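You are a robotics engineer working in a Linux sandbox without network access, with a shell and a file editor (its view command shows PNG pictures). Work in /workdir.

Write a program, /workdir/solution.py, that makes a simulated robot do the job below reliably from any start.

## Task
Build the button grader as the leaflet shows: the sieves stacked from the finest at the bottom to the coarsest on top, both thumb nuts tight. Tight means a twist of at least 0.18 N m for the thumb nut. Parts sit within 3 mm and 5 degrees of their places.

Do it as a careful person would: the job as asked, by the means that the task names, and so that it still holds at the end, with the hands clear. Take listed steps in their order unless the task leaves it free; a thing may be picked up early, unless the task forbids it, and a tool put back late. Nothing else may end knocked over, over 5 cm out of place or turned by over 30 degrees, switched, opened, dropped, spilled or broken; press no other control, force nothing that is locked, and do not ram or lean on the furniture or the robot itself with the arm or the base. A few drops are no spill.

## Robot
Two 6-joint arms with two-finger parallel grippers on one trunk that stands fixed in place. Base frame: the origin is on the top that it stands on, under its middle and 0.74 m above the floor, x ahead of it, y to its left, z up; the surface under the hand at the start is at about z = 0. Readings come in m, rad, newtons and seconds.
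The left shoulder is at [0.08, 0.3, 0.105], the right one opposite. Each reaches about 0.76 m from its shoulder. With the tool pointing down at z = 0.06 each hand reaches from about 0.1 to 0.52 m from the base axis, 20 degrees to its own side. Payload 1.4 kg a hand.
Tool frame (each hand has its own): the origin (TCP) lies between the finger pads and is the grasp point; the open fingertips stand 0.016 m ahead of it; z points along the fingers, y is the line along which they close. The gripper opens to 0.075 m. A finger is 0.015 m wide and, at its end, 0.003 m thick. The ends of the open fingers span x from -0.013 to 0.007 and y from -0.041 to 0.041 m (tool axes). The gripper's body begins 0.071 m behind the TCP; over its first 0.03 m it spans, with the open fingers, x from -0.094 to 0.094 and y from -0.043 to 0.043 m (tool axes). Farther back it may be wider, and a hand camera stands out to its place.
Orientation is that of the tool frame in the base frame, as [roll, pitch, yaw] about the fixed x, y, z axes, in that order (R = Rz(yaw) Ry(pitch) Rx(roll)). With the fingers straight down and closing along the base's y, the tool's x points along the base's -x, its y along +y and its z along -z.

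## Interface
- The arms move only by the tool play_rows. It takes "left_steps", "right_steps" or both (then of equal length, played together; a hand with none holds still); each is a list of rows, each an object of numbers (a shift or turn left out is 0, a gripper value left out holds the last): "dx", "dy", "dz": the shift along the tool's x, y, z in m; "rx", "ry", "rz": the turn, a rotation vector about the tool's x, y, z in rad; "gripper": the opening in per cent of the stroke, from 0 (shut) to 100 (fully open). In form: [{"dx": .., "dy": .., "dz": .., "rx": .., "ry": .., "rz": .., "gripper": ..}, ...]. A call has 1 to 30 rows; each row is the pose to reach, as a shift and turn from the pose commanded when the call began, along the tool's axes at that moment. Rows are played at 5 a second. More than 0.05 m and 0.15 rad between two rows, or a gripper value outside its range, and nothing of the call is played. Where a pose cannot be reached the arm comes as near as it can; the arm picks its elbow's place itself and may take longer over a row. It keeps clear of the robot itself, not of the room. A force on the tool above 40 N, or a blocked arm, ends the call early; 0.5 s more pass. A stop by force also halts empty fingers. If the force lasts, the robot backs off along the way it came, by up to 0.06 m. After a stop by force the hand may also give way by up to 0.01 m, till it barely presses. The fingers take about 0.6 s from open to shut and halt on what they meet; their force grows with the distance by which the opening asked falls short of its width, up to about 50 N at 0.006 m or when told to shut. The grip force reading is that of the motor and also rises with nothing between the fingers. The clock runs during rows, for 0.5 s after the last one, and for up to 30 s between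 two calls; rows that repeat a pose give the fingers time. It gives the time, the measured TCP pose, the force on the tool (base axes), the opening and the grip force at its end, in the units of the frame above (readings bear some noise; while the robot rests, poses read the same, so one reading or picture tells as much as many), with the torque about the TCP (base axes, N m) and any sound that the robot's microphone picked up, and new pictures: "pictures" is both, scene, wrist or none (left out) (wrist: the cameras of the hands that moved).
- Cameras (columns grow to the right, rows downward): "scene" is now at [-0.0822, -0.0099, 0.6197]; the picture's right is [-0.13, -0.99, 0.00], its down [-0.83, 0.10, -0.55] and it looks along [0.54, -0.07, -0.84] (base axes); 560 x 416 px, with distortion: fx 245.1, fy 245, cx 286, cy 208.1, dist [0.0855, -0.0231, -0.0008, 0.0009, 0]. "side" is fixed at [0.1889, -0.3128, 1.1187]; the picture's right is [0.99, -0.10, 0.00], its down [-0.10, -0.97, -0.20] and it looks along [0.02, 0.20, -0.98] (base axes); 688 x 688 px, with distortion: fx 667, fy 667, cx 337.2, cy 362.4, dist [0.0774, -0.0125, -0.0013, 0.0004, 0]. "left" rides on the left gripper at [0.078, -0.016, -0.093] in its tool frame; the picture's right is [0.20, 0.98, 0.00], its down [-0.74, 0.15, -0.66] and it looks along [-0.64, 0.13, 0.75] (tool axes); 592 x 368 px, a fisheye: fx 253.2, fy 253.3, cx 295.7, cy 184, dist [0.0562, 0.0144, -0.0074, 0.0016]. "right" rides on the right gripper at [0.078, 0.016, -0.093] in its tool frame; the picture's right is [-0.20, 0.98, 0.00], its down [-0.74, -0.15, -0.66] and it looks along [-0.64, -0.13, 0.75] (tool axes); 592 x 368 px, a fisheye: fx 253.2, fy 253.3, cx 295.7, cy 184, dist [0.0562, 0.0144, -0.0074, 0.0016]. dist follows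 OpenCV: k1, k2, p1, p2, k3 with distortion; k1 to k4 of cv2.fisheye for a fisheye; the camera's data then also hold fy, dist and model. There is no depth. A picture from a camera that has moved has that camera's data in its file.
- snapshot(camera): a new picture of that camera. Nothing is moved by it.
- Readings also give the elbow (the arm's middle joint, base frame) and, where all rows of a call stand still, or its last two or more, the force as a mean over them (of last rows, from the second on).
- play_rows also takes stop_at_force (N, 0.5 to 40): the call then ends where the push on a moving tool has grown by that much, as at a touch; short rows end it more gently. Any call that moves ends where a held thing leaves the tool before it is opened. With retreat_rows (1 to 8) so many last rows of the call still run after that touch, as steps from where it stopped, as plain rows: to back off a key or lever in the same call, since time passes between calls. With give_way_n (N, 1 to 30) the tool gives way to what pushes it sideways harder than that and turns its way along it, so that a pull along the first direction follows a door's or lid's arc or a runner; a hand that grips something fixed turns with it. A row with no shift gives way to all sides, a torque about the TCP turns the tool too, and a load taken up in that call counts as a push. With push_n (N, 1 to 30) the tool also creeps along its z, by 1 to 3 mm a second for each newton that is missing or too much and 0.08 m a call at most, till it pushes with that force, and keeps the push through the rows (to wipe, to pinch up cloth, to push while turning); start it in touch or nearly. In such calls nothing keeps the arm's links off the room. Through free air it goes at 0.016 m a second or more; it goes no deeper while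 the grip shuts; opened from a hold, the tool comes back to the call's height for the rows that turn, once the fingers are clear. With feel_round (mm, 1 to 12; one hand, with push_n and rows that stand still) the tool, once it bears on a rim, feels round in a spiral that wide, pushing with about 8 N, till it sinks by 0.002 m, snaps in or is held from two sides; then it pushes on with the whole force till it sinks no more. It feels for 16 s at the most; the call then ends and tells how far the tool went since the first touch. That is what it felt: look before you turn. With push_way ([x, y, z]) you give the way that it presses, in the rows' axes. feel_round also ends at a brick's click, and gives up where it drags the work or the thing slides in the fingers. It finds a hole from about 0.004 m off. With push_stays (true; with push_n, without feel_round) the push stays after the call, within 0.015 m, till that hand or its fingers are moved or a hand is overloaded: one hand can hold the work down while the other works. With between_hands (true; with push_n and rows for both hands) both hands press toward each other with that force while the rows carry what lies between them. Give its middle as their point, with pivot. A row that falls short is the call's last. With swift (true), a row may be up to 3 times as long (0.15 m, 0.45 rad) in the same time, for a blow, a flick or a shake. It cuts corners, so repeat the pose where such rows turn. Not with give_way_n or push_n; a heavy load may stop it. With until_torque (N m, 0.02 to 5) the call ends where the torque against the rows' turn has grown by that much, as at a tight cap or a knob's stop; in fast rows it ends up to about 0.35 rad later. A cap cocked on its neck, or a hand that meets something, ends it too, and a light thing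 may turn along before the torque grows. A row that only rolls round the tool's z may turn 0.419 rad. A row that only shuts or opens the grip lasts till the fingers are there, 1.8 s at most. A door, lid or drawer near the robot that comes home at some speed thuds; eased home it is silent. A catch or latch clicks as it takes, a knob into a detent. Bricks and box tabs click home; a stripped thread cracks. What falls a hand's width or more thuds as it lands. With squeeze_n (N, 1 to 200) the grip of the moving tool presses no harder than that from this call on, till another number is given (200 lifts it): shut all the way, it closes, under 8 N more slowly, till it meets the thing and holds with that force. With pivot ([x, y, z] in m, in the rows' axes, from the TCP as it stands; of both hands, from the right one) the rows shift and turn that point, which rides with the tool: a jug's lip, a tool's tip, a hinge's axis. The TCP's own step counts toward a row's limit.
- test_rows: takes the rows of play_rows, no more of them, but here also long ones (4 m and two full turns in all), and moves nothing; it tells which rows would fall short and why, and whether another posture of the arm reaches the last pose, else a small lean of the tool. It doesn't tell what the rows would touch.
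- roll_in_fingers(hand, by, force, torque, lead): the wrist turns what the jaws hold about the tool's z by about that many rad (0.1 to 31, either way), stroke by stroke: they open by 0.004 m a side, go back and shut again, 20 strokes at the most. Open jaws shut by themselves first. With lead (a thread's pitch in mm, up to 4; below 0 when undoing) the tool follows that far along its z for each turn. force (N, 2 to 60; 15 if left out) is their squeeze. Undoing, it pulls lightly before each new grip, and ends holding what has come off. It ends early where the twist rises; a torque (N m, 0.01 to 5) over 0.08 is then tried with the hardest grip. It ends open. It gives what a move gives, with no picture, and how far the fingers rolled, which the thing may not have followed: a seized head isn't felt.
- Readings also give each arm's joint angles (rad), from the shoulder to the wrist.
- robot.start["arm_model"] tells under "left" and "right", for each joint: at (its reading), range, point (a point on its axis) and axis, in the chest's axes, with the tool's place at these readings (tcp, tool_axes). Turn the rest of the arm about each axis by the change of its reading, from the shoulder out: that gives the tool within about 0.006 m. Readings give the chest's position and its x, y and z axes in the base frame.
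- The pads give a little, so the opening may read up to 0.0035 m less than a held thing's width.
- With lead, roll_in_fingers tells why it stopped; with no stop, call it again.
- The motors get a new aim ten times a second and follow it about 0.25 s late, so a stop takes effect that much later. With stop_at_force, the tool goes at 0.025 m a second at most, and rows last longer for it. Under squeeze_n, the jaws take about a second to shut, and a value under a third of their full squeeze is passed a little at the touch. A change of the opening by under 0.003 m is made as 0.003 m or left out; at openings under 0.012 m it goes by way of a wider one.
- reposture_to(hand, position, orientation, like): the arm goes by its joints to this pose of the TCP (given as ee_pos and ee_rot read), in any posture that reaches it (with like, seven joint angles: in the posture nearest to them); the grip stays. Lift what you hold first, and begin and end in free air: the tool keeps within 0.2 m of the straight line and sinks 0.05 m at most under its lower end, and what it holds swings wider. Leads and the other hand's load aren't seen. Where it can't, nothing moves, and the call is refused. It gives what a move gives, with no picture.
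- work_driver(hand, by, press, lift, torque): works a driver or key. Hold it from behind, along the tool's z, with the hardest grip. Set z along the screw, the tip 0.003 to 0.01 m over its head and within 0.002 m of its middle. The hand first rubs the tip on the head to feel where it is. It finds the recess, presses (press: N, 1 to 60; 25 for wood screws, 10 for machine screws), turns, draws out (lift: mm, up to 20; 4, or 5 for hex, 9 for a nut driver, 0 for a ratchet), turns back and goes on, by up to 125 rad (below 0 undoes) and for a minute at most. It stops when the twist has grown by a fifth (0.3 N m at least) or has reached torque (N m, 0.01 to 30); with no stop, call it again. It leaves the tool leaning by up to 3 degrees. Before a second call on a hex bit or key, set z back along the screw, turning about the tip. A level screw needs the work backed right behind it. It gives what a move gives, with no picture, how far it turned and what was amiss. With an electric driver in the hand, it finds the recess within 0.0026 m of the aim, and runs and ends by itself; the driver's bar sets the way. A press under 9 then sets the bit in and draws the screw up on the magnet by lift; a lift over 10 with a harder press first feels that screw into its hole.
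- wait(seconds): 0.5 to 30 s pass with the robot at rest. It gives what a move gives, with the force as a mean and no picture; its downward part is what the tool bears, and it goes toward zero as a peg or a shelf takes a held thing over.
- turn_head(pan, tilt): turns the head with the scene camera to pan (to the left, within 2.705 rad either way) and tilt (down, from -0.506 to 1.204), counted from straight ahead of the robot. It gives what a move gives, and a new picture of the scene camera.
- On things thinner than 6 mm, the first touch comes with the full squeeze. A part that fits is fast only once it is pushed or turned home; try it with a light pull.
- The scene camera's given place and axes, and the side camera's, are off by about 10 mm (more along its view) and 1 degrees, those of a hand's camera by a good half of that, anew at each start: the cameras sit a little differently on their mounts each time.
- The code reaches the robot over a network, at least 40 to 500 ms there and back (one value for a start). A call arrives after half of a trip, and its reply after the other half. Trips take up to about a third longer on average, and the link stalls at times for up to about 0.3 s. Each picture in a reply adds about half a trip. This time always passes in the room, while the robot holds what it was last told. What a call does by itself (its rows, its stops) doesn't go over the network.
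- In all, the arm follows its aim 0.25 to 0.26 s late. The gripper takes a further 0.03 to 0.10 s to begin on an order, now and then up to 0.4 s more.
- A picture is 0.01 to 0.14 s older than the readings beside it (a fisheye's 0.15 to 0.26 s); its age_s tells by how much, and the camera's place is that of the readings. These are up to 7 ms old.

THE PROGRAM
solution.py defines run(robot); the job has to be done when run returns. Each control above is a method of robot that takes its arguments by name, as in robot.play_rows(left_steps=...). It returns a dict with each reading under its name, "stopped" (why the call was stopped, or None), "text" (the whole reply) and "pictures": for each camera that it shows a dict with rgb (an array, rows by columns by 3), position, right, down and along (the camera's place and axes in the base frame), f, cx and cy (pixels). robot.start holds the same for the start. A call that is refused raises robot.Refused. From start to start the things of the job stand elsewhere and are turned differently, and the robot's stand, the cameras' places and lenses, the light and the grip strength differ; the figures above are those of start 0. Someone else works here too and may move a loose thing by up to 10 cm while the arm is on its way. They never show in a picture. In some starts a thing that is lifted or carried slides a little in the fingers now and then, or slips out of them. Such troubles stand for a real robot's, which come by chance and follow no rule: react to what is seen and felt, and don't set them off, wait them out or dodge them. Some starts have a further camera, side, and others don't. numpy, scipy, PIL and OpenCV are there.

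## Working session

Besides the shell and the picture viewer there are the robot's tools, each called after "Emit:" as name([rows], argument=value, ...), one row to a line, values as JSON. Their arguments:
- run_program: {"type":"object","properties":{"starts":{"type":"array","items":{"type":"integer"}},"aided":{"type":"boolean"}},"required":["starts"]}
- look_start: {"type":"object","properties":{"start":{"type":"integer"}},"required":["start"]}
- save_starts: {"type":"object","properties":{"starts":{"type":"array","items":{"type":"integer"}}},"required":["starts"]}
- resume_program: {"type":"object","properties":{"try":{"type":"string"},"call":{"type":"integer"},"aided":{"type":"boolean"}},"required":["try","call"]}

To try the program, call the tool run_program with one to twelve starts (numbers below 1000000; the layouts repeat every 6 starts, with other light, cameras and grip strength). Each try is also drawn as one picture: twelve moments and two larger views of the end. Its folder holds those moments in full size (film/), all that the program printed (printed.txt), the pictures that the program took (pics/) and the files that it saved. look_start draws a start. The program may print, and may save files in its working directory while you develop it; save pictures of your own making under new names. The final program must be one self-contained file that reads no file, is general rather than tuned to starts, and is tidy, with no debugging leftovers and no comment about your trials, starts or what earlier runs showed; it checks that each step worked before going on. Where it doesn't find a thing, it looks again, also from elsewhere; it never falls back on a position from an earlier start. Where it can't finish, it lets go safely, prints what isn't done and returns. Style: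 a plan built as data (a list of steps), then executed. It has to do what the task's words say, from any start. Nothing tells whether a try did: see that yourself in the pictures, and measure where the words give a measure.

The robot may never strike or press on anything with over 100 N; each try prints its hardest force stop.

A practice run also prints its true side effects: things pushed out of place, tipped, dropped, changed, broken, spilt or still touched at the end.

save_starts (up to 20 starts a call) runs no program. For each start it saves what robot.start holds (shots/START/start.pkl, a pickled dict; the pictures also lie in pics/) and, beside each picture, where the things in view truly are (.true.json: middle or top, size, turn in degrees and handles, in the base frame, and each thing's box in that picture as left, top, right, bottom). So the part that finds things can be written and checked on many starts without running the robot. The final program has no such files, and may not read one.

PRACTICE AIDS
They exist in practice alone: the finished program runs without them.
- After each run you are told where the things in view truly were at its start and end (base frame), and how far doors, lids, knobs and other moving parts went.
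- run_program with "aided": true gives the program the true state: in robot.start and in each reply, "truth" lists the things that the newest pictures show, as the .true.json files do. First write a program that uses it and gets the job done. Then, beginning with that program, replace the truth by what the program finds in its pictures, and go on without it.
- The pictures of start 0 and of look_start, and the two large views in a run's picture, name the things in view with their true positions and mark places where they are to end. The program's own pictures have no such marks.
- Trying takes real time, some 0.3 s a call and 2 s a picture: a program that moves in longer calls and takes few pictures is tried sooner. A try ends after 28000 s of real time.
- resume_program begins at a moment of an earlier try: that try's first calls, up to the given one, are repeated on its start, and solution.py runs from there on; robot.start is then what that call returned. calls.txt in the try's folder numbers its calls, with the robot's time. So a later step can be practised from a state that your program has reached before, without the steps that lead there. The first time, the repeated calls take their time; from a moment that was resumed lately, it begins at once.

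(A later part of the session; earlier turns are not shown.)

```bash
cd /workdir && cat src/f_space.py src/h_plan.py; cat dev/harness.py
```

```text
# ---------------------------------------------------------------- keeping clear

FINGER_BALLS = np.array([(x, thick / 2, z, r) for z, thick, r, xs in (
    (13, 3, 3, (-1.5, 4)), (7, 4, 3.5, (-8, -2, 4)), (-2, 6, 4.5, (-16, -7, 3)), (-13, 8, 5.5, (-26, -17, -8, 2)),
    (-27, 13, 8, (-36, -25, -13, -1)), (-43, 20, 11, (-55, -38, -21, -4)), (-61, 25, 13, (-84, -65, -46, -26, -6)))
    for x in xs]) * MM
GRIPPER_BALLS = np.array([(x, y, -82, 14) for x in (-83, -58, -31, -5) for y in (-30, 0, 30)]
                         + [(-44, 0, z, 31) for z in (-112, -137, -162, -187)] + [(-82, 0, -102, 16)]
                         + [(x, -x / 6, -124, 9) for x in (-5, 13, 31, 49, 67)] + [(92, -16, -117, 21)]) * MM
ARM_BALLS = slice(0, 21)
LEVERS = np.array([0.35, 0.35, 0.3, 0.2, 0.2, 0.1])
LEAFLET_SIDE = 0.42


def arm_balls(chain):
    """Balls round an arm's links at its reference posture: the link of each, its centre and its radius."""
    foot, shoulder, elbow, wrist, swivel, _ = chain.points
    forearm, pitch, ahead = unit(wrist - elbow), chain.axes[2], chain.axes[4]
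    crook = elbow + 0.06 * (0.24 * forearm + 0.97 * np.cross(forearm, pitch))
    return ([(0, foot * (1, 1, 0) + 0.03 * UP, 0.05), (0, shoulder, 0.055)]
            + [(1, p, 0.037) for p in between(shoulder, elbow, 7)[1:-1]] + [(1, elbow, 0.055)]
            + [(2, p, 0.036) for p in between(crook, wrist, 9)[:-1]] + [(2, wrist, 0.042)]
            + [(3, (wrist + swivel) / 2, 0.036), (3, swivel + 0.01 * ahead, 0.036), (3, swivel + 0.036 * ahead, 0.038),
               (4, swivel - 0.04 * ahead, 0.036)])


def balls(arm, q, opening):
    """Centres of the balls round an arm and its hand, for each posture, and their radii."""
    links, centres, radii = map(np.array, zip(*arm_balls(arm.chain)))
    finger = FINGER_BALLS + (0, opening / 2, 0, 0)
    hand = np.vstack([finger, finger * (1, -1, 1, 1), GRIPPER_BALLS * (1, arm.side, 1, 1)])
    links = np.r_[links, np.full(len(hand), 5)]
    centres = np.vstack([centres, apply(arm.chain.tool, hand[:, :3])])
    frames = arm.chain.links(q)[:, links]
    return np.einsum("nkab,kb->nka", frames[..., :3, :3], centres) + frames[..., :3, 3], np.r_[radii, hand[:, 3]]


class Space:
    """Tells how near an arm comes to anything, and finds ways round."""

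    MARGIN = 20 * MM
    WALL_X = 0.7
    POLE = [((0.0, 0.0, 0.0), 0.055)] + [(p, 0.04) for p in between((0, 0, 0.05), (-0.07, 0, 0.65), 14)]

    def __init__(self, scene):
        self.scene = scene
        self.random = np.random.default_rng(0)

    def body(self, arm, q, opening):
        """The balls round an arm and round what it holds."""
        centres, radii = balls(arm, q, opening)
        if arm.held:
            points = apply(arm.held.local, arm.held.shape.corners[::1 + len(arm.held.shape.corners) // 90])
            T = arm.chain.forward(np.atleast_2d(q))
            centres = np.hstack([centres, np.einsum("nab,kb->nka", T[:, :3, :3], points) + T[:, None, :3, 3]])
            radii = np.r_[radii, np.full(len(points), 3 * MM)]
        return centres, radii

    def gauge(self, arm, q, opening, ignore=None, alone=False):
        """For each posture: the least gap to anything, and how far out the arm leans toward the leaflet's side."""
        centres, radii = balls(arm, q, opening) if ignore else self.body(arm, q, opening)
        centres, radii = centres[:, 2:], radii[2:]
        x, z = centres[..., 0], centres[..., 2]
        gaps = np.minimum(z + (self.MARGIN * (radii < 6 * MM) if ignore else 0), self.WALL_X - x)
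        for thing in self.scene.placed():
            if thing is not ignore and not isinstance(thing.parent, Hand):
                local = apply(inverse(thing.pose), centres)
                near = (norm(local[..., :2]) < thing.shape.radius + 0.09) & (local[..., 2] < thing.shape.height + 0.09)
                gaps[near] = np.minimum(gaps[near], thing.shape.distance(local[near]))
        fixed = [np.r_[centre, radius] for centre, radius in self.POLE]
        for hand in self.scene.hands.values():
            if hand.arm is not arm:
                others, sizes = self.body(hand.arm, hand.arm.rest if alone else hand.arm.joints, hand.arm.opening)
                fixed += list(np.c_[others[0], np.maximum(sizes, 12 * MM) + 12 * MM][(sizes > 8 * MM) | (np.arange(len(sizes)) % 4 == 0)])
        fixed = np.array(fixed)
        gaps = np.minimum(gaps, (cdist(centres.reshape(-1, 3), fixed[:, :3]) - fixed[:, 3]).min(1).reshape(gaps.shape))
        outer = centres[:, ARM_BALLS.stop - 2:]
        gaps[:, ARM_BALLS.stop - 2:] = np.minimum(gaps[:, ARM_BALLS.stop - 2:], np.hypot(
            norm(outer[..., :2] - arm.chain.foot), np.maximum(outer[..., 2] - 0.11, 0)) - 0.055)
        gaps[:, ARM_BALLS.stop - 2:] = np.minimum(gaps[:, ARM_BALLS.stop - 2:], norm(outer[:, :, None] - centres[:, None, :4]).min(2) - 0.04)
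        return (gaps - radii).min(1), np.where(z - radii < 0.29, x + radii - 0.6 * z, 0).max(1)

    def sprouts(self, arm, nodes, goals):
        """A short step from each posture: toward its goal, upward, or by chance, mostly without turning the tool."""
        count = len(nodes)
        kind = self.random.uniform(size=(count, 1))
        shift = unit(self.random.normal(size=(count, 3)) + 6 * UP * (kind < 0.45)) * self.random.uniform(0.015, 0.05, (count, 1))
        spin = self.random.normal(0, (0.05, 0.05, 0.15), (count, 3)) * (self.random.uniform(size=(count, 1)) < 0.5)
        steps = np.linalg.solve(arm.chain.jacobian(nodes)[1], np.hstack([shift, spin])[..., None])[..., 0]
        steps = np.where(kind < 0.2, goals - nodes, steps)
        steps = steps / np.maximum(1, norm(steps * LEVERS) / 0.07)[:, None]
        return np.clip(nodes + steps, np.minimum(nodes, arm.chain.low + arm.error + 4 * DEG),
                       np.maximum(nodes, arm.chain.high + arm.error - 4 * DEG))

    def route(self, arm, goal, opening):
        """A joint path from where the arm is to a posture, with as wide a margin as can be had."""
        for rounds, margin in ((16, self.MARGIN), (30, 0.7 * self.MARGIN), (60, 0.5 * self.MARGIN)):
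            path = self.search(arm, np.array([arm.joints, goal]), opening, rounds, margin)
            if path:
                return path
        raise Trouble(f"there is no clear way for the {arm.name} hand")

    def search(self, arm, ends, opening, rounds, margin):
        """Grow a tree of free postures from each end till the two can be joined."""
        gaps, leans = self.gauge(arm, ends, opening)

        def free(q):
            gap, lean = self.gauge(arm, q, opening)
            needed = np.minimum(margin, (np.minimum(gaps - 2 * MM, 0.7 * margin) + 0.05 * cdist(q * LEVERS, ends * LEVERS)).min(1))
            return (gap > needed) & (lean < max(LEAFLET_SIDE, leans.max() + 0.01))

        def passable(a, b):
            way = between(a, b, int(3 + norm((a - b) * LEVERS) / 0.012))
            return free(way[2::4]).all() and free(way).all()

        def shortened(path):
            if len(path) == 1:
                return []
            far = next(k for k in range(len(path) - 1, 0, -1) if k == 1 or passable(path[0], path[k]))
            return [path[far]] + shortened(path[far:])

        def branch(k):
            return [nodes[k]] + (branch(parents[k]) if k > 1 else [])

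        nodes, parents, sides, tries = ends, np.arange(2), np.arange(2), np.zeros(2)
        for _ in range(rounds):
            apart = cdist(nodes * LEVERS, nodes * LEVERS) + 9 * (sides[:, None] == sides)
            for _ in range(min(4, len(nodes) - 1)):
                a, b = np.unravel_index((apart * (1 + tries[:, None] + tries)).argmin(), apart.shape)
                if passable(nodes[a], nodes[b]):
                    return shortened((branch(a)[::-1] + branch(b))[::1 - 2 * sides[a]])
                tries[[a, b]] += 1
            places = arm.chain.forward(nodes)[:, :3, 3]
            chance = np.exp(-apart.min(1) / 0.15) / (cdist(places, places) < 0.03).sum(1) ** 3.0
            picks = self.random.choice(len(nodes), 40, p=chance / np.bincount(sides, chance)[sides] / 2)
            new = self.sprouts(arm, nodes[picks], nodes[apart[picks].argmin(1)])
            for share in (1.0, 0.33, 0.67):
                sound = free(share * new + (1 - share) * nodes[picks]) if len(new) else slice(None)
                picks, new = picks[sound], new[sound]
            nodes, parents, sides = np.vstack([nodes, new]), np.r_[parents, picks], np.r_[sides, sides[picks]]
            tries = np.r_[tries, np.zeros(len(new))]
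        return None

    def merit(self, arm, poses, opening, ignore=None, alone=False, outmost=LEAFLET_SIDE):
        """How good tool poses are for working: at most 2, and below 0 where the arm cannot be."""
        if not len(poses):
            return np.zeros(0)
        q, room = arm.reach(np.array(poses))
        merit, able = np.full(len(q), -1.0), room > 2.5 * DEG
        if able.any():
            gap, lean = self.gauge(arm, q[able], opening, ignore, alone)
            worth = np.sqrt(np.clip(gap / self.MARGIN, 0, 1)) + np.sqrt(np.minimum(room[able] / (15 * DEG), 1))
            merit[able] = np.where(gap > 3 * MM, worth / (1 + np.maximum(lean - outmost, 0) / 0.03), -1.0)
        return merit


# ---------------------------------------------------------------- the plan

TRIES = 7
STUDS = {"left": POST_X, "right": -POST_X}
NUT_SEATS = {side: Seat(226, 8, sweep=60, x=x) for side, x in STUDS.items()}
PLAN = [
    *((f"calibrate the {side} camera", Worker.calibrate, side) for side in HANDS),
    ("find the parts", Worker.survey),
    ("set the pan into the ring", Worker.install, "pan", Seat(8.7, 4), Worker.nest),
    *((f"stack the {tint} sieve", Worker.install, tint, Seat(28.7 + 24 * k, SPIGOT, 45.7, 5), Worker.nest)
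      for k, tint in enumerate(SIEVE_COLOURS)),
    ("put the lid on", Worker.install, "lid", Seat(172.7, SPIGOT, 45.7, 5), Worker.nest),
    ("put the bar over the studs", Worker.install, "bar", Seat(SHOULDER, STUD_TOP - SHOULDER), Worker.slip_on),
    *((f"put the {side} washer on", Worker.install, f"{side} washer", Seat(216, STUD_TOP - 216, x=x), Worker.slip_on)
      for side, x in STUDS.items()),
    *((f"start the {side} nut", Worker.install, f"{side} nut", seat, Worker.start_nut) for side, seat in NUT_SEATS.items()),
    *((f"tighten the {side} nut", Worker.tighten, f"{side} nut", seat) for side, seat in NUT_SEATS.items()),
    ("take the hands clear", Worker.retire),
]


def attempt(worker, what, action, *arguments):
    """Carry out one step, with fresh tries where it goes wrong; tells whether it is done."""
    for worker.failures in range(TRIES):
        try:
            if worker.failures:
                worker.recover()
            action(worker, *arguments)
            return True
        except (Trouble, worker.robot.Refused) as trouble:
            print(f"Trying to {what}: {trouble}.")
    return False


def execute(worker, plan):
    for done, step in enumerate(plan):
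        if not attempt(worker, *step):
            attempt(worker, "let go safely", Worker.retire)
            print("Not done: " + "; ".join(what for what, *_ in plan[done:]) + ".")
            return
    print("The grader is built.")


def run(robot):
    execute(Worker(robot), PLAN)


# ================================================================ development harness
import io, pickle, time, traceback, os, glob
np.set_printoptions(precision=1, suppress=True, linewidth=220, floatmode="fixed")
TRUE = {'grader base': 'base', 'catch pan': 'pan', 'sieve': 'sieve', 'grader lid': 'lid', 'clamp bar': 'bar', 'rubber washer': 'washer', 'thumb nut': 'nut'}
G = globals()


def _names():
    out = {k: v for k, v in G.items() if isinstance(v, (type, Shape)) and (isinstance(v, Shape) or v.__module__ == Shape.__module__)}
    out.update({'sieve ' + k: v for k, v in SIEVES.items()})
    return out


def freeze(obj):
    names = {id(v): k for k, v in _names().items()}

    class P(pickle.Pickler):
        def persistent_id(self, o):
            return 'robot' if isinstance(o, Spy) else names.get(id(o))
    f = io.BytesIO()
    P(f).dump(obj)
    return f.getvalue()


def thaw(data, robot=None):
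    names = {**_names(), 'robot': robot}

    class U(pickle.Unpickler):
        def persistent_load(self, k):
            return names[k]
    w = U(io.BytesIO(data)).load()
    for hand in w.scene.hands.values():
        hand.arm.offset, hand.arm.play = w.scene.estimate.x[hand.offset], w.scene.estimate.x[hand.play]
    return w


class Spy:
    def __init__(self, robot, calls=0):
        self.robot, self.start, self.Refused = robot, robot.start, robot.Refused
        self.calls, self.truth, self.time, self.pics, self.worker, self.trail = calls, [], 0.0, 0, None, []

    def __getattr__(self, name):
        def call(**kw):
            self.calls += 1
            reply = getattr(self.robot, name)(**kw)
            self.time = reply.get('time', self.time)
            self.trail.append((self.calls, name, kw,
                               {k: v for k, v in reply.items() if k not in ('pictures', 'text', 'truth')}))
            if reply.get('stopped'):
                log('STOPPED', reply['stopped'])
            if reply.get('sound'):
                log('SOUND', reply['sound'])
            if name == 'snapshot':
                self.pics += 1
                self.truth = reply.get('truth') or []
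                if CONFIG.get('keep', True):
                    pic = reply['pictures'][kw['camera']]
                    with open('looks.pkl', 'ab') as f:
                        pickle.dump(dict(call=self.calls, cam=kw['camera'], pic={k: v for k, v in pic.items() if k != 'rgb'},
                                         png=cv2.imencode('.png', pic['rgb'][..., ::-1])[1], truth=self.truth, state=freeze(self.worker)), f)
            return reply
        return call


def log(*a):
    with open('log.txt', 'a') as f:
        _print(f'[{SPY.calls} {SPY.time:.0f}s]', *a, file=f)


def say(*a, _print=print):
    log(*a)
    _print(f'[{SPY.calls}]', *a)


_print, print = print, say


def true_of(thing):
    kind = 'sieve' if thing.name in SIEVES else thing.name.split()[-1]
    c = apply(thing.pose, UP * thing.shape.height / 2)
    some = [t for t in SPY.truth if TRUE.get(t['name']) == kind]
    return (min(some, key=lambda t: norm(c - t['centre'])), c) if some else (None, c)


def err_of(thing):
    t, c = true_of(thing)
    if t is None:
        return '-'
    e = f"{(c - t['centre']) * 1000} tilt {lean_of(thing.pose) / DEG:.1f}/{t['tilt']}"
    return e + (f" yaw {wrap(yaw_of(thing.pose) / DEG - t['yaw'], 180):.1f}" if thing.shape.period else '')


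def show(a):
    if isinstance(a, np.ndarray) and a.shape == (6,):
        return np.r_[a[:3] * 1000, a[3:] / DEG]
    return round(float(a), 2) if isinstance(a, (float, np.floating)) else a


def note(self, *what):
    log('  ', *map(show, what))


def look(self, *names, _look=Worker.look, **kw):
    scores = _look(self, *names, **kw)
    focus = [a.held for a in self.arms.values() if a.held] + [self.base] + ([FOCUS[0]] if FOCUS else [])
    log('   look', *names, ' '.join(f'{t.name}:{s:.2f}' for t, s in scores.items() if t in focus or s < 0.6), '|', *(f'{t.name} {err_of(t)};' for t in dict.fromkeys(focus) if t.known))
    return scores


def pick(self, thing, *a, _pick=Worker.pick, **kw):
    FOCUS[:] = [thing]
    return _pick(self, thing, *a, **kw)


def follow(self, arm, path, *a, _follow=Body.follow, **kw):
    q, lag = arm.joints, arm.lag
    _follow(self, arm, path, *a, **kw)
    if CONFIG.get('joints'):
        log('     want', np.round((path[-1] - q) / DEG, 2).tolist(), 'over', np.round((arm.joints - path[-1]) / DEG, 2).tolist(),
            'lag', np.round(lag / DEG, 2).tolist(), np.round(arm.lag / DEG, 2).tolist())


def track(self, arm, nut, seat, _track=Worker.track):
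    FOCUS[:] = [nut]
    _track(self, arm, nut, seat)
    t, b = true_of(nut)[0], true_of(self.base)[0]
    if t:
        log('   nut true', t['centre'], t.get('yaw'), 'base', b and b['centre'], b and b.get('yaw'))


def extra(self, arm, nut, seat, grip, first, last):
    if CONFIG.get('extra') and nut.name == 'right nut':
        for squeeze in (15, 25, 35, 200, None):
            self.stroke(arm, nut, seat, grip, first, last, squeeze)


Worker.track, Worker.extra = track, extra
Body.follow = follow
FOCUS = []
Worker.note, Worker.look, Worker.pick = note, look, pick


def attempt(worker, *step, _attempt=attempt):
    k = next((k for k, s in enumerate(PLAN) if s[0] == step[0]), None)
    if k is not None:
        pickle.dump((k, freeze(worker)), open(f'ck_{SPY.calls}.pkl', 'wb'))
    log(f'STEP {k} {step[0]} t={SPY.time:.0f} pics={SPY.pics} cpu={time.process_time():.0f} real={time.time() - SPY.t0:.0f}')
    return _attempt(worker, *step)


def upgrade(worker):
    for arm in worker.arms.values():
        arm.__dict__.setdefault('vigour', np.ones(6))
    T = worker.things
    if 'nut 1' in T:
        for kind in ('nut', 'washer'):
            T['left ' + kind], T['right ' + kind] = T.pop(kind + ' 1'), T.pop(kind + ' 2')
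        worker.scene.sort_pairs()


def run(robot):
    global SPY
    first = 0
    if CONFIG.get('resume'):
        folder, call = CONFIG['resume']
        if isinstance(folder, dict):
            folder, call = folder[min(folder, key=lambda t: abs(t - robot.start['time']))]
        SPY = Spy(robot, call)
        first, data = pickle.load(open(f'/workdir/runs/{folder}/ck_{call}.pkl', 'rb'))
        worker = thaw(data, SPY)
        first = CONFIG.get('first', first)
        for k, v in dict(homes={}, failures=0).items():
            worker.__dict__.setdefault(k, v)
        upgrade(worker)
    else:
        SPY = Spy(robot)
        worker = Worker(SPY)
    SPY.worker, SPY.t0 = worker, time.time()
    try:
        if 'experiment' in G:
            return experiment(worker)
        execute(worker, PLAN[first:CONFIG.get('last')])
        pickle.dump((CONFIG.get('last'), freeze(worker)), open(f'ck_{SPY.calls}.pkl', 'wb'))
        say(f'END t={SPY.time:.0f} pics={SPY.pics} cpu={time.process_time():.0f} real={time.time() - SPY.t0:.0f}')
    except Exception:
        say(traceback.format_exc()[-900:])
    finally:
        pickle.dump(SPY.trail, open('trail.pkl', 'wb'))
```

```bash
cd /workdir && sed -n 1,290p src/g_work.py
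```

```text
# ---------------------------------------------------------------- the work

PAD = np.array([-0.5, 0.0, 12.0]) * MM
HOVER = 60 * MM
PITCH = 1.25 * MM
TIGHT = 0.28


class Hold:
    """How a kind of part is gripped: where, how wide open, how hard, and what the opening then reads; in mm and N."""

    def __init__(self, height, opening, width, squeeze=200, rim=0.0, along=(0,)):
        self.opening, self.width, self.squeeze = opening * MM, np.array(width) * MM, squeeze
        self.spots = [np.array([x, y, height]) * MM for x in along for y in {rim, -rim}]
        self.centred = not rim

    def grips(self):
        return [(tilt, tool_pose(spot, 0.0, tilt) @ pose(-PAD)) for spot in self.spots for tilt in np.arange(15, 51, 5) * DEG]

    def fits(self, opening):
        return self.width[0] < opening < self.width[1]


HOLDS = {PAN: Hold(15, 24, (1.5, 9), rim=48.5), LID: Hold(18, 46, (19, 28)), BAR: Hold(8.5, 50, (23, 31), along=(0, -20, -40)),
         WASHER: Hold(7.5, 44, (17, 26), squeeze=8), NUT: Hold(9.5, 52, (27, 35)),
         **{shape: Hold(19, 24, (1.5, 9), rim=48.5) for shape in SIEVES.values()}}


class Seat:
    """Where a part belongs on the base and how it goes in; in mm and degrees.

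    It slides in by depth. Its edge that leads lies so far from its middle; it leans toward that edge.
    A part that is screwed on is first turned by sweep."""

    def __init__(self, height, depth, edge=0.0, lean=0.0, sweep=0.0, x=0.0):
        self.local = flat(x * MM, 0.0, height * MM)
        self.depth, self.edge, self.lean, self.sweep = depth, edge * MM, lean * DEG, sweep * DEG

    def at(self, yaw, height=0.0, way=np.zeros(3)):
        """The part with its leading edge, which lies the given way, at a height in mm."""
        edge, lean = self.edge * way, turn(self.lean * np.cross(UP, way))
        return self.local @ pose(edge + height * MM * UP, lean) @ flat(*-edge, yaw)

    def stages(self, yaw, way):
        return [self.at(yaw, self.depth + 25, way), self.at(yaw - self.sweep / 2, self.depth / 2, way), self.at(yaw - self.sweep)]


class Worker:
    def __init__(self, robot):
        self.robot, self.body = robot, Body(robot)
        self.arms = self.body.arms
        self.scene = Scene(self.arms)
        self.space = Space(self.scene)
        self.things, self.base = self.scene.things, self.scene.base
        self.body.on_move = self.scene.moved
        self.homes = {}
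        self.failures = 0

    # ---- moving

    def other(self, arm):
        return self.arms[HANDS[1 - HANDS.index(arm.name)]]

    def go(self, arm, target, opening=None):
        goal, room = arm.reach(target)
        if room < -2 * DEG:
            raise Trouble(f"the {arm.name} hand cannot reach that far")
        path = self.space.route(arm, goal, max(arm.opening, opening or 0.0))
        self.body.follow(arm, path, 0.7 if arm.held else 1.0, opening)
        if self.body.stopped:
            raise Trouble(f"the {arm.name} arm was stopped: {self.body.stopped}")

    def park(self, arm):
        if np.abs(arm.joints - arm.rest).max() > 5 * DEG:
            self.go(arm, arm.chain.forward(arm.rest))

    def rise(self, arm, by):
        self.body.line(arm, raised(arm.tool, by))

    def vantage(self, arm, point, distance, across=None, tilts=(-10, 0, 10, 20, 30, 40)):
        """A tool pose from which the hand's camera has a point in the open part of its picture, or None.

        If a heading is given, the view runs across it as far as it can."""
        natural = np.arctan2(*(point[:2] - arm.chain.foot)[::-1])
        sight = arm.mount[:3, 3] + distance * np.array([-np.sin(24 * DEG), 0, np.cos(24 * DEG)])
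        tilt, turned = np.array(list(itertools.product(tilts, range(-75, 76, 15)))).T * DEG
        poses = [tool_pose(point, natural + a, b) @ pose(-sight) for a, b in zip(turned, tilt)]
        merit = self.space.merit(arm, poses, FULL_OPENING)
        liking = merit - 0.8 * np.abs(tilt - tilt[0]) - (0.6 * np.abs(turned) if across is None else np.abs(np.cos(natural + turned - across)))
        best = np.argmax(np.where(merit > 1.4, liking, -np.inf))
        return poses[best] if merit[best] > 1.4 else None

    # ---- looking

    def snap(self, name):
        return self.body.take(self.robot.snapshot(camera=name))["pictures"][name]

    def look(self, *names, things=None, search=False):
        """Update the things, or everything, from new pictures; gives each thing's best score."""
        self.body.take(self.robot.wait(seconds=0.5))
        self.scene.drift()
        scores = {}
        for name in names:
            view = self.scene.view(name, self.snap(name))
            if search:
                self.scene.balance(view)
            for thing, score in (self.scene.observe(view, things) if things else self.scene.inspect(view, search)).items():
                scores[thing] = max(score, scores.get(thing, 0.0))
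        return scores

    def calibrate(self, name):
        arm = self.arms[name]
        self.body.line(arm, tool_pose(np.r_[arm.chain.foot + (0.3, 0), 0.3], 0.0, 45 * DEG), 1.0)
        for heading in (0.0, -0.3, 0.3, 0.6):
            self.go(arm, tool_pose(np.r_[arm.chain.foot + (0.34, 0), 0.36], heading * arm.side, 85 * DEG))
            supports = []
            for opening in (FULL_OPENING, 0.04):
                self.body.grip(arm, opening)
                self.body.take(self.robot.wait(seconds=0.5))
                supports.append(self.scene.calibrate(name, self.snap(name)))
            self.note("fingers", *supports)
            if min(supports) > 0.8:
                return
        raise Trouble(f"the {name} camera does not show its fingers clearly")

    def tour(self):
        """Visit places all over the table with the hand cameras, and yield after each look."""
        for reach, bearings, distance in ((0.3, (-50, 0, 45), 0.26), (0.17, (-60, 30), 0.22), (0.42, (-35, 0, 30), 0.22),
                                          (0.28, (-80, -25, 20, 75), 0.2)):
            for bearing, arm in itertools.product(bearings, self.arms.values()):
                if bearing < -30 and self.other(arm).tool[1, 3] * arm.side > -0.25:
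                    self.park(self.other(arm))
                a = bearing * arm.side * DEG
                target = self.vantage(arm, np.r_[arm.chain.foot + reach * np.array([np.cos(a), np.sin(a)]), 0.0], distance)
                if target is not None and not arm.held:
                    self.go(arm, target, FULL_OPENING)
                    self.look(arm.name, search=True)
                    yield

    def survey(self):
        self.body.take(self.robot.turn_head(pan=0.0, tilt=1.0))
        self.look("scene", search=True)
        if not self.base.known:
            raise Trouble("the base is not in view")
        for count, _ in enumerate(self.tour()):
            if count >= 5 and all(thing.known for thing in self.things.values()):
                break
        self.scene.sort_pairs()

    def find(self, thing):
        if not thing.known:
            self.look("scene", search=True)
        if not thing.known and not any(thing.known for _ in self.tour()):
            raise Trouble(f"the {thing.name} is nowhere to be seen")

    def watch(self, arm, *names):
        """Look at the held part, which may have slid in the fingers, and at what is built; gives their scores."""
        thing = arm.held
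        for doubt in (0.5, 3.0, 8.0):
            if not HOLDS[thing.shape].fits(arm.opening):
                break
            thing.loosen(spread(doubt, doubt, doubt, doubt / 4 * bool(thing.shape.period)))
            scores = self.look(arm.name, *names, things=self.scene.built())
            if scores.get(thing, 0.0) > FOUND:
                return scores
        raise Trouble(f"the {thing.name} is no longer seen in the fingers")

    def witness(self, arm, point):
        """Bring the other hand's camera to see a point of the base from the side; gives the cameras that then help."""
        helper = self.other(arm)
        for distance in (0.2, 0.24, 0.29):
            target = self.vantage(helper, apply(self.base.pose, point), distance, heading_of(arm.tool), (45, 35, 55, 25, 65))
            if target is not None:
                self.go(helper, target, FULL_OPENING)
                return [helper.name]
        return ["scene"]

    # ---- taking

    def best_turn(self, arm, thing, poses_at, outmost):
        """The merit and the best turn of a part's axes, given the tool poses needed for each turn."""
        yaws = np.arange(0, 2 * np.pi, thing.shape.period or 15 * DEG)
        poses = np.array([poses_at(yaw) for yaw in yaws])
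        T = poses[:, poses.shape[1] // 2]
        turned = wrap(heading_of(T) - np.arctan2(*(T[:, :2, 3] - arm.chain.foot).T[::-1]))
        merit, some = np.full(len(yaws), -9.0), np.abs(turned) < 110 * DEG
        found = self.space.merit(arm, poses[some].reshape(-1, 4, 4), HOLDS[thing.shape].opening, thing, True, outmost)
        found = found.reshape(some.sum(), poses.shape[1]).min(1)
        merit[some] = np.where(found > 0, found - 0.15 * np.abs(turned[some]), -9.0)
        merit += 0.05 * self.failures * self.space.random.normal(size=len(yaws))
        return merit.max(), yaws[merit.argmax()]

    def choose(self, thing, seat):
        """The best arm and grip, and the turns of the part's axes where it is taken and where it is put."""
        best, lying, base, way = (0.0, None), thing.pose, self.base.pose, self.inward(seat)
        outmost = max(LEAFLET_SIDE, apply(lying, thing.shape.corners)[:, 0].max() + 0.01)
        for arm in self.arms.values():
            for tilt, grip in HOLDS[thing.shape].grips():
                take, first = self.best_turn(arm, thing, lambda yaw: [
                    raised(lying @ flat(0, 0, 0, yaw) @ grip, lift) for lift in (0.0, HOVER)], outmost)
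                put, last = self.best_turn(arm, thing, lambda yaw: [
                    base @ stage @ grip for stage in seat.stages(yaw, way)], outmost)
                worth = take + 1.5 * put - 0.5 * abs(tilt - 27 * DEG) - 4 * abs(grip[0, 3]) + 2 * arm.side * lying[1, 3]
                best = max(best, (worth, (arm, grip, first, last)), key=lambda b: b[0])
        if best[1] is None:
            raise Trouble(f"no hand can bring the {thing.name} to its place")
        self.note("chose", best[0], best[1][0].name, lean_of(best[1][1]) / DEG, twist_of(pose(best[1][1][:3, 3])))
        return best[1]

    def confirm(self, arm, thing):
        """See that a part still lies where the hand is bound for."""
        before = thing.pose
        thing.loosen(spread(1.0, 0, 0, 0.5 * bool(thing.shape.period)))
        if self.look(arm.name).get(thing, 0.0) < FOUND:
            self.scene.lose(thing)
        if not thing.known or norm(thing.pose[:3, 3] - before[:3, 3]) > 0.02:
            raise Trouble(f"the {thing.name} is no longer where it was")

    def pick(self, thing, seat):
        """Take a part; gives the arm, and the turn at which the part is to be put."""
        hold = HOLDS[thing.shape]
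        self.find(self.base)
        self.find(thing)
        arm, grip, yaw, final = self.choose(thing, seat)
        thing.hang_on(thing.parent, yaw)
        self.park(self.other(arm))
        self.go(arm, raised(thing.pose @ grip, HOVER), hold.opening)
        self.confirm(arm, thing)
        self.body.line(arm, raised(thing.pose @ grip, thing.shape.height - apply(grip, PAD)[2] + 14 * MM))
        self.confirm(arm, thing)
        self.body.line(arm, thing.pose @ grip)
        self.confirm(arm, thing)
        self.body.settle(arm, thing.pose @ grip, spread(1.0, 1.0, 1.2, 1.5), point=PAD)
        self.body.grip(arm, 0.0, hold.squeeze)
        if not hold.fits(arm.opening):
            self.body.grip(arm, hold.opening)
            raise Trouble(f"the fingers missed the {thing.name}")
        if thing.parent is Ground:
            self.homes[thing] = flat(*thing.pose[:2, 3], 0.0, yaw_of(thing.pose))
        arm.held = thing
        thing.hang_on(self.scene.hands[arm.name])
        thing.loosen(spread(2.0, 0.7, 2.0, 1.5) if hold.centred else spread(4.0, 2.0, 2.5, 0.0))
        if hold.centred:
            square = inverse(grip)[:3, :3]
            lean = turn_of(square.T @ thing.local[:3, :3])[1]
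            thing.expect(pose(thing.local[:3, 3] * (1, 0, 1), square @ turn((0, lean, 0))), np.array([1, 0.4 * MM, 1, 0.5 * DEG, 1, 0.3 * DEG]))
        self.rise(arm, HOVER)
        self.watch(arm)
        return arm, final

    # ---- placing

    def astray(self, seat):
        """How far the part that a seat rests on lies from the base's axis."""
        lower = [thing.local[:3, 3] for thing in self.scene.known()
                 if thing.parent is self.base and thing.local[2, 3] < seat.local[2, 3] - 12 * MM]
        return max(lower, key=lambda p: p[2], default=np.zeros(3)) * (1, 1, 0)

    def inward(self, seat):
        """The way in which a part's play in its seat takes it toward the base's axis."""
        return unit((0, 0.2 * MM, 0) - self.astray(seat))

    def line_up(self, arm, goal, point, within, *names):
        """Look and nudge by turns, till the held part rests at its goal; the point of it counts most."""
        for rounds in range(12):
            self.watch(arm, *names)
            target, spot = goal() @ inverse(arm.held.local), apply(arm.held.local, point)
            miss = arm.miss(target, spot)[0]
            self.note("hover", miss)
            if close(miss, within * max(1.0, 0.4 + rounds / 8)):
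                return
            if close(miss, 2 * within + spread(2.0, 2.0, 0.0, 1.0)):
                self.body.settle(arm, target, 0.8 * within, 2, spot)
            else:
                self.carry(arm, goal())
        raise Trouble(f"the {arm.held.name} cannot be lined up with its place")

    def fetch(self, arm, place):
        """Bring the held part by a clear way to a place over the base, and see that the base still stands under it."""
        for _ in range(3):
            self.go(arm, self.base.pose @ place @ inverse(arm.held.local))
            before = self.base.pose
            if not any(score > FOUND for thing, score in self.watch(arm).items() if thing is not arm.held):
                self.base.loosen(spread(1.0, 0.0, 0.0, 0.5))
                if self.look("scene", things=[self.base]).get(self.base, 1.0) < 0.3:
                    self.scene.lose(self.base)
                    self.find(self.base)
            if norm(self.base.pose[:3, 3] - before[:3, 3]) < 0.015:
                return
        raise Trouble("the base does not stay in its place")
```

```bash
cd /workdir && sed -n 290,540p src/g_work.py
```

```text
        raise Trouble("the base does not stay in its place")

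    def carry(self, arm, goal, speed=0.3, **options):
        """Move the held part straight to a pose."""
        self.body.line(arm, goal @ inverse(arm.held.local), speed, **options)

    def sink(self, arm, depth):
        self.body.follow(arm, [arm.joints - depth * arm.arc()[0]], 0.1, free=False)

    def height_in(self, thing, seat):
        return (inverse(self.base.pose @ seat.local) @ thing.pose)[2, 3]

    def let_go(self, arm, opening):
        thing = arm.held
        self.body.grip(arm, opening)
        arm.held = None
        thing.hang_on(self.base)

    def sits(self, thing, place, *names):
        """See whether a part that has been let go lies level and low in its place."""
        place = place @ flat(0, 0, 0, yaw_of(thing.local))
        thing.put(self.base, place, spread(2.5, 2.5, 2.5, 1.0 * bool(thing.shape.period)))
        self.base.loosen(spread(0.7, 0.0, 0.0, 0.3))
        score = self.look(*names, things=self.scene.built()).get(thing, 0.0)
        off = thing.local[:3, 3] - place[:3, 3]
        proud = off[2] + min(thing.shape.radius, 0.05) * lean_of(thing.local)
        self.note("sits", off / MM, lean_of(thing.local) / DEG, proud / MM, score)
        if score < FOUND:
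            self.scene.lose(thing)
            raise Trouble(f"the {thing.name} is not seen in its place")
        if proud > 2.5 * MM or norm(off[:2]) > (2.6 + self.failures) * MM:
            return False
        thing.expect(shifted(place, off * (1, 1, 0)), spread(5.0, 0.1, 0.1, 5.0))
        return True

    def leave(self, arm, seat, *names):
        """Let go of a part in its seat, see that it sits there, and lift the hand clear."""
        thing = arm.held
        self.let_go(arm, min(arm.opening + 8 * MM, HOLDS[thing.shape].opening))
        seated = self.sits(thing, seat.local, arm.name, *names)
        self.body.grip(arm, HOLDS[thing.shape].opening - 4 * MM)
        self.rise(arm, 30 * MM)
        if not seated:
            raise Trouble(f"the {thing.name} does not sit right")

    def nest(self, arm, yaw, seat):
        """Set the held part in low edge first, draw it against the wall there, and let the far edge drop in."""
        way, play = self.inward(seat), 1.6 * MM * bool(seat.lean)
        edge = turn((0, 0, -yaw)) @ (seat.edge * way)

        def goal(height, drawn):
            return self.base.pose @ shifted(seat.at(yaw, height, way), self.astray(seat) + drawn * way)

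        self.fetch(arm, seat.at(yaw, seat.depth + 25, way))
        self.carry(arm, goal(seat.depth + 4, -play))
        self.line_up(arm, lambda: goal(seat.depth + 4, -play), edge, spread(1.2, 2.0, 1.5, 4.0))
        self.sink(arm, self.height_in(arm.held, seat) - seat.edge * np.sin(seat.lean) - 1 * MM)
        self.note("down", miss_of(arm.held.pose, goal(1.0, -play), edge))
        drawn = goal(0.5, max(play, -self.astray(seat) @ way))
        self.body.settle(arm, drawn @ inverse(arm.held.local), spread(0.8, 1.5, 2.0, 4.0), 5, apply(arm.held.local, edge))
        self.note("drawn", miss_of(arm.held.pose, drawn, edge))
        self.leave(arm, seat)

    def slip_on(self, arm, yaw, seat):
        """Line the held part's holes up with the studs, try them, and slide it down."""
        thing, holes = arm.held, np.outer((-1, 1), (POST_X * MM * (arm.held.shape is BAR), 0, 0))
        within = spread(0.8, 2.0, 0.8, 0.4) * (1, 1, 1, 3, 1, 1) if thing.shape is BAR else spread(0.8, 2.0, 2.5, 6.0)
        self.fetch(arm, seat.at(yaw, seat.depth + 25))
        cameras = self.witness(arm, seat.at(yaw, seat.depth)[:3, 3])
        for aside in np.vstack([np.zeros((2, 3)), circle(0.9 * MM, 0.0, 5)[[0, 2, 4, 1, 3]]]):
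            def goal():
                return shifted(self.base.pose @ shifted(seat.at(yaw, seat.depth), aside), 4 * MM * arm.arc()[1])

            self.carry(arm, goal())
            self.line_up(arm, goal, np.zeros(3), within, *cameras)
            self.sink(arm, self.height_in(thing, seat) - (seat.depth - 7) * MM)
            self.watch(arm, *cameras)
            highest = apply(inverse(self.base.pose @ seat.local) @ thing.pose, holes)[:, 2].max()
            self.note("tried", highest / MM - seat.depth, list(np.round(arm.lag / DEG, 2)))
            if highest < (seat.depth - 1.8) * MM:
                self.carry(arm, self.base.pose @ seat.at(yaw, -1.0), 0.12, free=False, stop_at_force=25)
                return self.leave(arm, seat, *cameras)
            self.sink(arm, -6 * MM)
        raise Trouble(f"the {thing.name} does not go over its stud")

    def start_nut(self, arm, yaw, seat):
        """Press the held nut on its stud and turn it till the thread has caught."""
        nut, cameras = arm.held, []

        def goal():
            return shifted(self.base.pose @ seat.at(yaw, seat.depth + 3), 4 * MM * arm.arc()[1])

        self.fetch(arm, seat.at(yaw, seat.depth + 25))
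        for _ in range(4):
            self.carry(arm, goal())
            self.line_up(arm, goal, np.zeros(3), spread(1.0, 2.2, 2.0, 8.0), *cameras)
            self.sink(arm, self.height_in(nut, seat) - (seat.depth + 1) * MM)
            self.twirl(arm, nut, seat.sweep, 0.6, press=4 * MM)
            self.watch(arm, *cameras)
            self.note("started", self.height_in(nut, seat) / MM, lean_of(nut.pose) / DEG)
            if self.height_in(nut, seat) < (seat.depth + 1.5) * MM:
                self.let_go(arm, HOLDS[NUT].opening)
                if not self.sits(nut, seat.at(0.0, seat.depth), arm.name):
                    raise Trouble(f"the {nut.name} does not sit on its thread")
                return self.rise(arm, 25 * MM)
            self.twirl(arm, nut, -seat.sweep, 0.8)
            self.rise(arm, 8 * MM)
            cameras = cameras or self.witness(arm, seat.at(yaw, seat.depth)[:3, 3])
        raise Trouble(f"the {nut.name} does not catch its thread")

    # ---- screwing

    def twirl(self, arm, nut, angle, speed, press=0.0):
        """Turn the tool clockwise about a nut's axis."""
        start = raised(arm.tool, -press)
        angles = np.linspace(0, -angle, int(2 + abs(angle) / 0.1))
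        self.body.trace(arm, [about(nut.pose[:3, 3], a) @ start for a in angles], speed, free=False)

    def widest_stroke(self, nut, seat):
        """The arm, its grip, and the first and last heading of the widest clear turn about a nut in its seat."""
        best, hold, spot = (0.0, None), HOLDS[NUT], (self.base.pose @ seat.local)[:3, 3]
        for arm in self.arms.values():
            headings = np.arctan2(*(spot[:2] - arm.chain.foot)[::-1]) + np.arange(65, -66, -5) * DEG
            for tilt, grip in hold.grips():
                poses = [raised(flat(*spot, heading) @ grip, lift) for heading in headings for lift in (0.0, seat.depth * MM)]
                clear = self.space.merit(arm, poses, hold.opening, nut, True).reshape(-1, 2).min(1) > 1.3
                for first, last in np.flatnonzero(np.diff(np.r_[0, clear, 0])).reshape(-1, 2):
                    worth = headings[first] - headings[last - 1] - 1.2 * abs(tilt - 30 * DEG) - norm(spot[:2] - arm.chain.foot)
                    above = raised(flat(*spot, (headings[first] + headings[last - 1]) / 2) @ grip, (seat.depth + 25) * MM)
                    if arm.reach(above)[1] > 2 * DEG:
                        best = max(best, (worth + 0.6, (arm, grip, headings[first], headings[last - 1])), key=lambda b: b[0])
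        if best[1] is None:
            raise Trouble(f"no hand can turn the {nut.name}")
        self.note("stroke", best[1][0].name, 180 - lean_of(best[1][1]) / DEG, best[1][2] / DEG, best[1][3] / DEG)
        return best[1]

    def swing(self, arm, nut, grip, heading):
        """Turn the open hand round a nut to a heading."""
        now = heading + wrap(heading_of(arm.tool) - heading)
        headings = np.linspace(now, heading, int(2 + abs(heading - now) / 0.1))
        self.body.trace(arm, [flat(*nut.pose[:3, 3], h) @ grip for h in headings], 1.4)

    def stroke(self, arm, nut, seat, grip, first, last, squeeze=None):
        """Turn a nut by one stroke, or without a squeeze the open hand alone; gives the torque read at its end."""
        hold = HOLDS[NUT]
        self.swing(arm, nut, grip, first)
        self.track(arm, nut, seat)
        self.body.settle(arm, flat(*nut.pose[:3, 3], first) @ grip, spread(1.3, 1.8, 2.5, 5.0), 3, PAD)
        if squeeze:
            self.body.grip(arm, 0.0, squeeze)
            if not hold.fits(arm.opening):
                self.body.grip(arm, hold.opening)
                raise Trouble(f"the fingers missed the {nut.name}")
        self.twirl(arm, nut, first - last, 1.2)
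        torque = (arm.torque + np.cross(arm.tool[:3, 3] - nut.pose[:3, 3], arm.force))[2]
        self.note("turned", squeeze, torque, arm.torque * 100, arm.force, self.height_in(nut, seat) / MM, wrap(heading_of(arm.tool) - last) / DEG)
        self.body.grip(arm, hold.opening)
        return torque

    def tighten(self, name, seat):
        """Turn a nut down till it twice withstands the torque at its seat; the fingers slip before they can harm it."""
        nut = self.things[name]
        arm, grip, first, last = self.widest_stroke(nut, seat)
        self.park(self.other(arm))
        self.go(arm, flat(*raised(nut.pose, 22 * MM)[:3, 3], (first + last) / 2) @ grip, HOLDS[NUT].opening)
        self.track(arm, nut, seat)
        self.body.line(arm, flat(*nut.pose[:3, 3], (first + last) / 2) @ grip)
        friction, descent = [self.stroke(arm, nut, seat, grip, first, last)], PITCH * (first - last) / (2 * np.pi)
        squeeze, proofs = 25, 0
        for _ in range(int(1.3 * (self.height_in(nut, seat) + 2 * MM) / descent) + 4):
            torque = self.stroke(arm, nut, seat, grip, first, last, squeeze) - np.median(friction)
            if self.height_in(nut, seat) > 2 * MM:
                friction.append(torque + np.median(friction))
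            elif torque > TIGHT:
                proofs += 1
            elif torque > TIGHT / 3:
                squeeze += 6
            if proofs == 2:
                break
            nut.nominal = raised(nut.nominal, -descent * (torque < TIGHT / 3))
        self.extra(arm, nut, seat, grip, first, last)
        self.swing(arm, nut, grip, (first + last) / 2)
        self.rise(arm, 28 * MM)
        if proofs < 2:
            raise Trouble(f"the {nut.name} does not come tight at its seat")

    def extra(self, *what):
        pass

    def track(self, arm, nut, seat):
        """See how far down its stud a nut is."""
        nut.loosen(spread(0.3, 0.3, 0.3, 0.0))
        nut.expect(seat.at(yaw_of(nut.local)), spread(0.3, 100.0, 0.3, 5.0))
        self.base.loosen(spread(0.3, 0.0, 0.0, 0.2))
        for _ in range(2):
            if self.look(arm.name, things=self.scene.built()).get(nut, 0.0) > FOUND:
                return
            nut.loosen(spread(2.0, 2.0, 0.0, 0.0))
        raise Trouble(f"the {nut.name} is not seen on its stud")

    def install(self, name, seat, method):
        method(self, *self.pick(self.things[name], seat), seat)

    # ---- when something has gone wrong

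    def put_back(self, arm):
        """Set the held part down where it was taken from the table."""
        thing, hold = arm.held, HOLDS[arm.held.shape]
        grip = inverse(thing.local)
        upright = tool_pose(grip[:3, 3], heading_of(grip), np.clip(np.pi - lean_of(grip), 15 * DEG, 50 * DEG))
        sunk = apply(upright @ thing.local, thing.shape.corners)[:, 2].min()

        def spot(yaw, lift):
            return raised(self.homes[thing] @ flat(0, 0, 0, yaw) @ upright, lift - sunk)

        yaw = self.best_turn(arm, thing, lambda yaw: [spot(yaw, 0.0), spot(yaw, HOVER)], Space.WALL_X)[1]
        self.park(self.other(arm))
        self.go(arm, spot(yaw, HOVER))
        self.body.line(arm, spot(yaw, -1.5 * MM), 0.3, free=False)
        self.body.grip(arm, hold.opening)
        arm.held = None
        thing.put(Ground, flat(*thing.pose[:2, 3], 0.0, yaw_of(thing.pose)), spread(4.0, 0.1, 0.1, 3.0 * bool(thing.shape.period)))
        self.rise(arm, HOVER)

    def recover(self):
        """Get both hands empty and clear."""
        for arm in self.arms.values():
            if arm.held and not HOLDS[arm.held.shape].fits(arm.opening):
                self.scene.lose(arm.held)
                arm.held = None
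            if self.space.gauge(arm, arm.joints[None], arm.opening)[0][0] < Space.MARGIN / 2:
                self.rise(arm, 40 * MM)
            if arm.held:
                self.put_back(arm)

    def retire(self):
        self.recover()
        for arm in self.arms.values():
            self.park(arm)

    def note(self, *what):
        pass
```

```bash
cd /workdir && cp -r src dev/src_bak5 && cat dev/rl.py dev/sh.py dev/zm.py dev/hb.py dev/ed.py lg.sh; ls runs | tail -20
```

```text
from vis import *
import io, time
_h=open('/workdir/dev/harness.py').read()
import lib
_ns=vars(lib); _ns['CONFIG']={}
exec(compile(_h[:_h.index('def log(')],'harness','exec'),_ns)
thaw,freeze=_ns['thaw'],_ns['freeze']
def ck(run,call): return thaw(pickle.load(open(f'/workdir/runs/{run}/ck_{call}.pkl','rb'))[1])
def looks(run):
    out={}
    with open(f'/workdir/runs/{run}/looks.pkl','rb') as f:
        while True:
            try: d=pickle.load(f)
            except EOFError: break
            out[d['call']]=d
    return out
def trail(run): return pickle.load(open(f'/workdir/runs/{run}/trail.pkl','rb'))
def pic_of(run,d):
    if 'png' in d: return dict(d['pic'],rgb=cv2.imdecode(d['png'],1)[...,::-1].copy())
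    fs=[f for f in sorted(glob.glob(f'/workdir/runs/{run}/pics/*.png')) if '/000_' not in f and '026_scene' not in f]
    return dict(d['pic'],rgb=cv2.imread(fs[sorted(looks(run)).index(d['call'])])[...,::-1].copy())
    fs=glob.glob(f"/workdir/runs/{run}/pics/{d['call']:03d}_{d['cam']}.png")
    return dict(d['pic'],rgb=cv2.imread(fs[0])[...,::-1].copy())
def replay(run,call,zoom=2,gamma=0.8,observe=True,L=None):
    d=(L or looks(run))[call]; w=thaw(d['state']); p=pic_of(run,d); v=w.scene.view(d['cam'],p)
    sc=w.scene.observe(v,w.scene.known()) if observe else {}
    return w,v,p,sc,overlay(w.scene,v,p['rgb'],zoom,gamma=gamma)
from rl import *
run=sys.argv[1]; L=looks(run); ims=[]
z=float(os.environ.get('Z',1.6))
for c in map(int,sys.argv[2:]):
    w,v,p,sc,im=replay(run,c,zoom=z,L=L); cv2.putText(im,str(c),(10,30),0,1,(0,255,255),2); ims.append(im)
    held=[a.held for a in w.arms.values() if a.held]
    print(c,{t.name:round(s,2) for t,s in sc.items()})
    for t in L[c]['truth']:
        if any(norm(np.array(t['centre'])-h.pose[:3,3])<0.03 for h in held): print('   ',t['name'],t['centre'],t['tilt'],t['foot_top_z'],'est',held[0].pose[:3,3]*1000)
mont(ims,int(os.environ.get('C',2)),1.0,'/workdir/view/m.png')
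from rl import *
# zoomed crops round a thing: zm.py RUN thing half calls...
run,name,half=sys.argv[1],sys.argv[2],int(sys.argv[3]); L=looks(run); ims=[]; z=float(os.environ.get('Z',4))
for c in map(int,sys.argv[4:]):
    w,v,p,sc,im=replay(run,c,zoom=z,L=L,gamma=float(os.environ.get('G',0.7)))
    if os.environ.get('RAW'): im=cv2.resize((255*(p['rgb'][...,::-1]/255)**0.7).astype(np.uint8),None,fx=z,fy=z,interpolation=cv2.INTER_CUBIC)
    t=w.things[name]; u=v.pixels(apply(t.pose,UP*t.shape.height/2)); 
    im=cv2.getRectSubPix(im,(int(2*half*z),int(1.4*half*z)),tuple(float(x) for x in (u+0.5)*z)); cv2.putText(im,f"{c} {sc.get(t,0):.2f}",(10,30),0,1,(0,255,255),2); ims.append(im)
mont(ims,int(os.environ.get('C',2)),1.0,'/workdir/view/m.png')
from rl import *
np.set_printoptions(precision=2,floatmode='fixed',suppress=True,linewidth=220)
KIND={'grader base': 'base', 'catch pan': 'pan', 'sieve': 'sieve', 'grader lid': 'lid', 'clamp bar': 'bar', 'rubber washer': 'washer', 'thumb nut': 'nut'}
def true(th,T):
    kind='sieve' if th.name in SIEVES else [p for p in th.name.split() if p not in('left','right','1','2')][0]
    some=[t for t in T if KIND.get(t['name'])==kind]
    return min(some,key=lambda t:norm(apply(th.pose,UP*th.shape.height/2)-t['centre'])) if some else None
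H={'pan':26,'lid':28,'bar':14,'washer':10,'nut':18}
for run in sys.argv[1:]:
    out={}
    for c,d in looks(run).items():
        if d['cam']=='scene': continue
        w=thaw(d['state']); arm=w.arms[d['cam']]; th=arm.held
        if not th or norm(th.pose[:2,3]-w.base.pose[:2,3])>0.12: continue
        a,b=true(th,d['truth']),true(w.base,d['truth'])
        if a is None or b is None: continue
        v=w.scene.view(d['cam'],pic_of(run,d))
        th.loosen(spread(3,3,1,0.3)); w.base.loosen(spread(3,0,0,0.5))
        sc=w.scene.observe(v,w.scene.built())
        if sc.get(th,0)<0.5 or sc.get(w.base,0)<0.5: continue
        kind='sieve' if th.name in SIEVES else th.name.split()[-1]
        e=(apply(th.pose,UP*H.get(kind,30)/2000)-w.base.pose[:3,3])-(np.array(a['centre'])-np.r_[b['centre'][:2],0])
        e=turn((0,0,-heading_of(arm.tool)))@e*1000
        out.setdefault(kind,[]).append(np.r_[e,sc[th],sc[w.base]])
    for k,v in out.items(): print(run,k,len(v),'mean',np.mean(v,0),'sd',np.std(v,0)[:3])
def sub(f,a,b,n=1):
    f='/workdir/'+f; s=open(f).read(); assert s.count(a)>=1,(f,a); open(f,'w').write(s.replace(a,b) if n==0 else s.replace(a,b,n))
#!/bin/sh
# lg.sh RUN [from,to] : condensed log
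sed -n "${2:-1,\$}p" /workdir/runs/$1/log.txt | sed -E 's/ +/ /g' | cut -c1-${W:-260}
015_start0
016_start0
017_start0
018_start0
019_start1
019_start2
019_start4
020_start0
020_start3
021_start1
022_start0
022_start1
023_start1
024_start1
025_start10
025_start11
025_start6
025_start7
025_start8
025_start9
```

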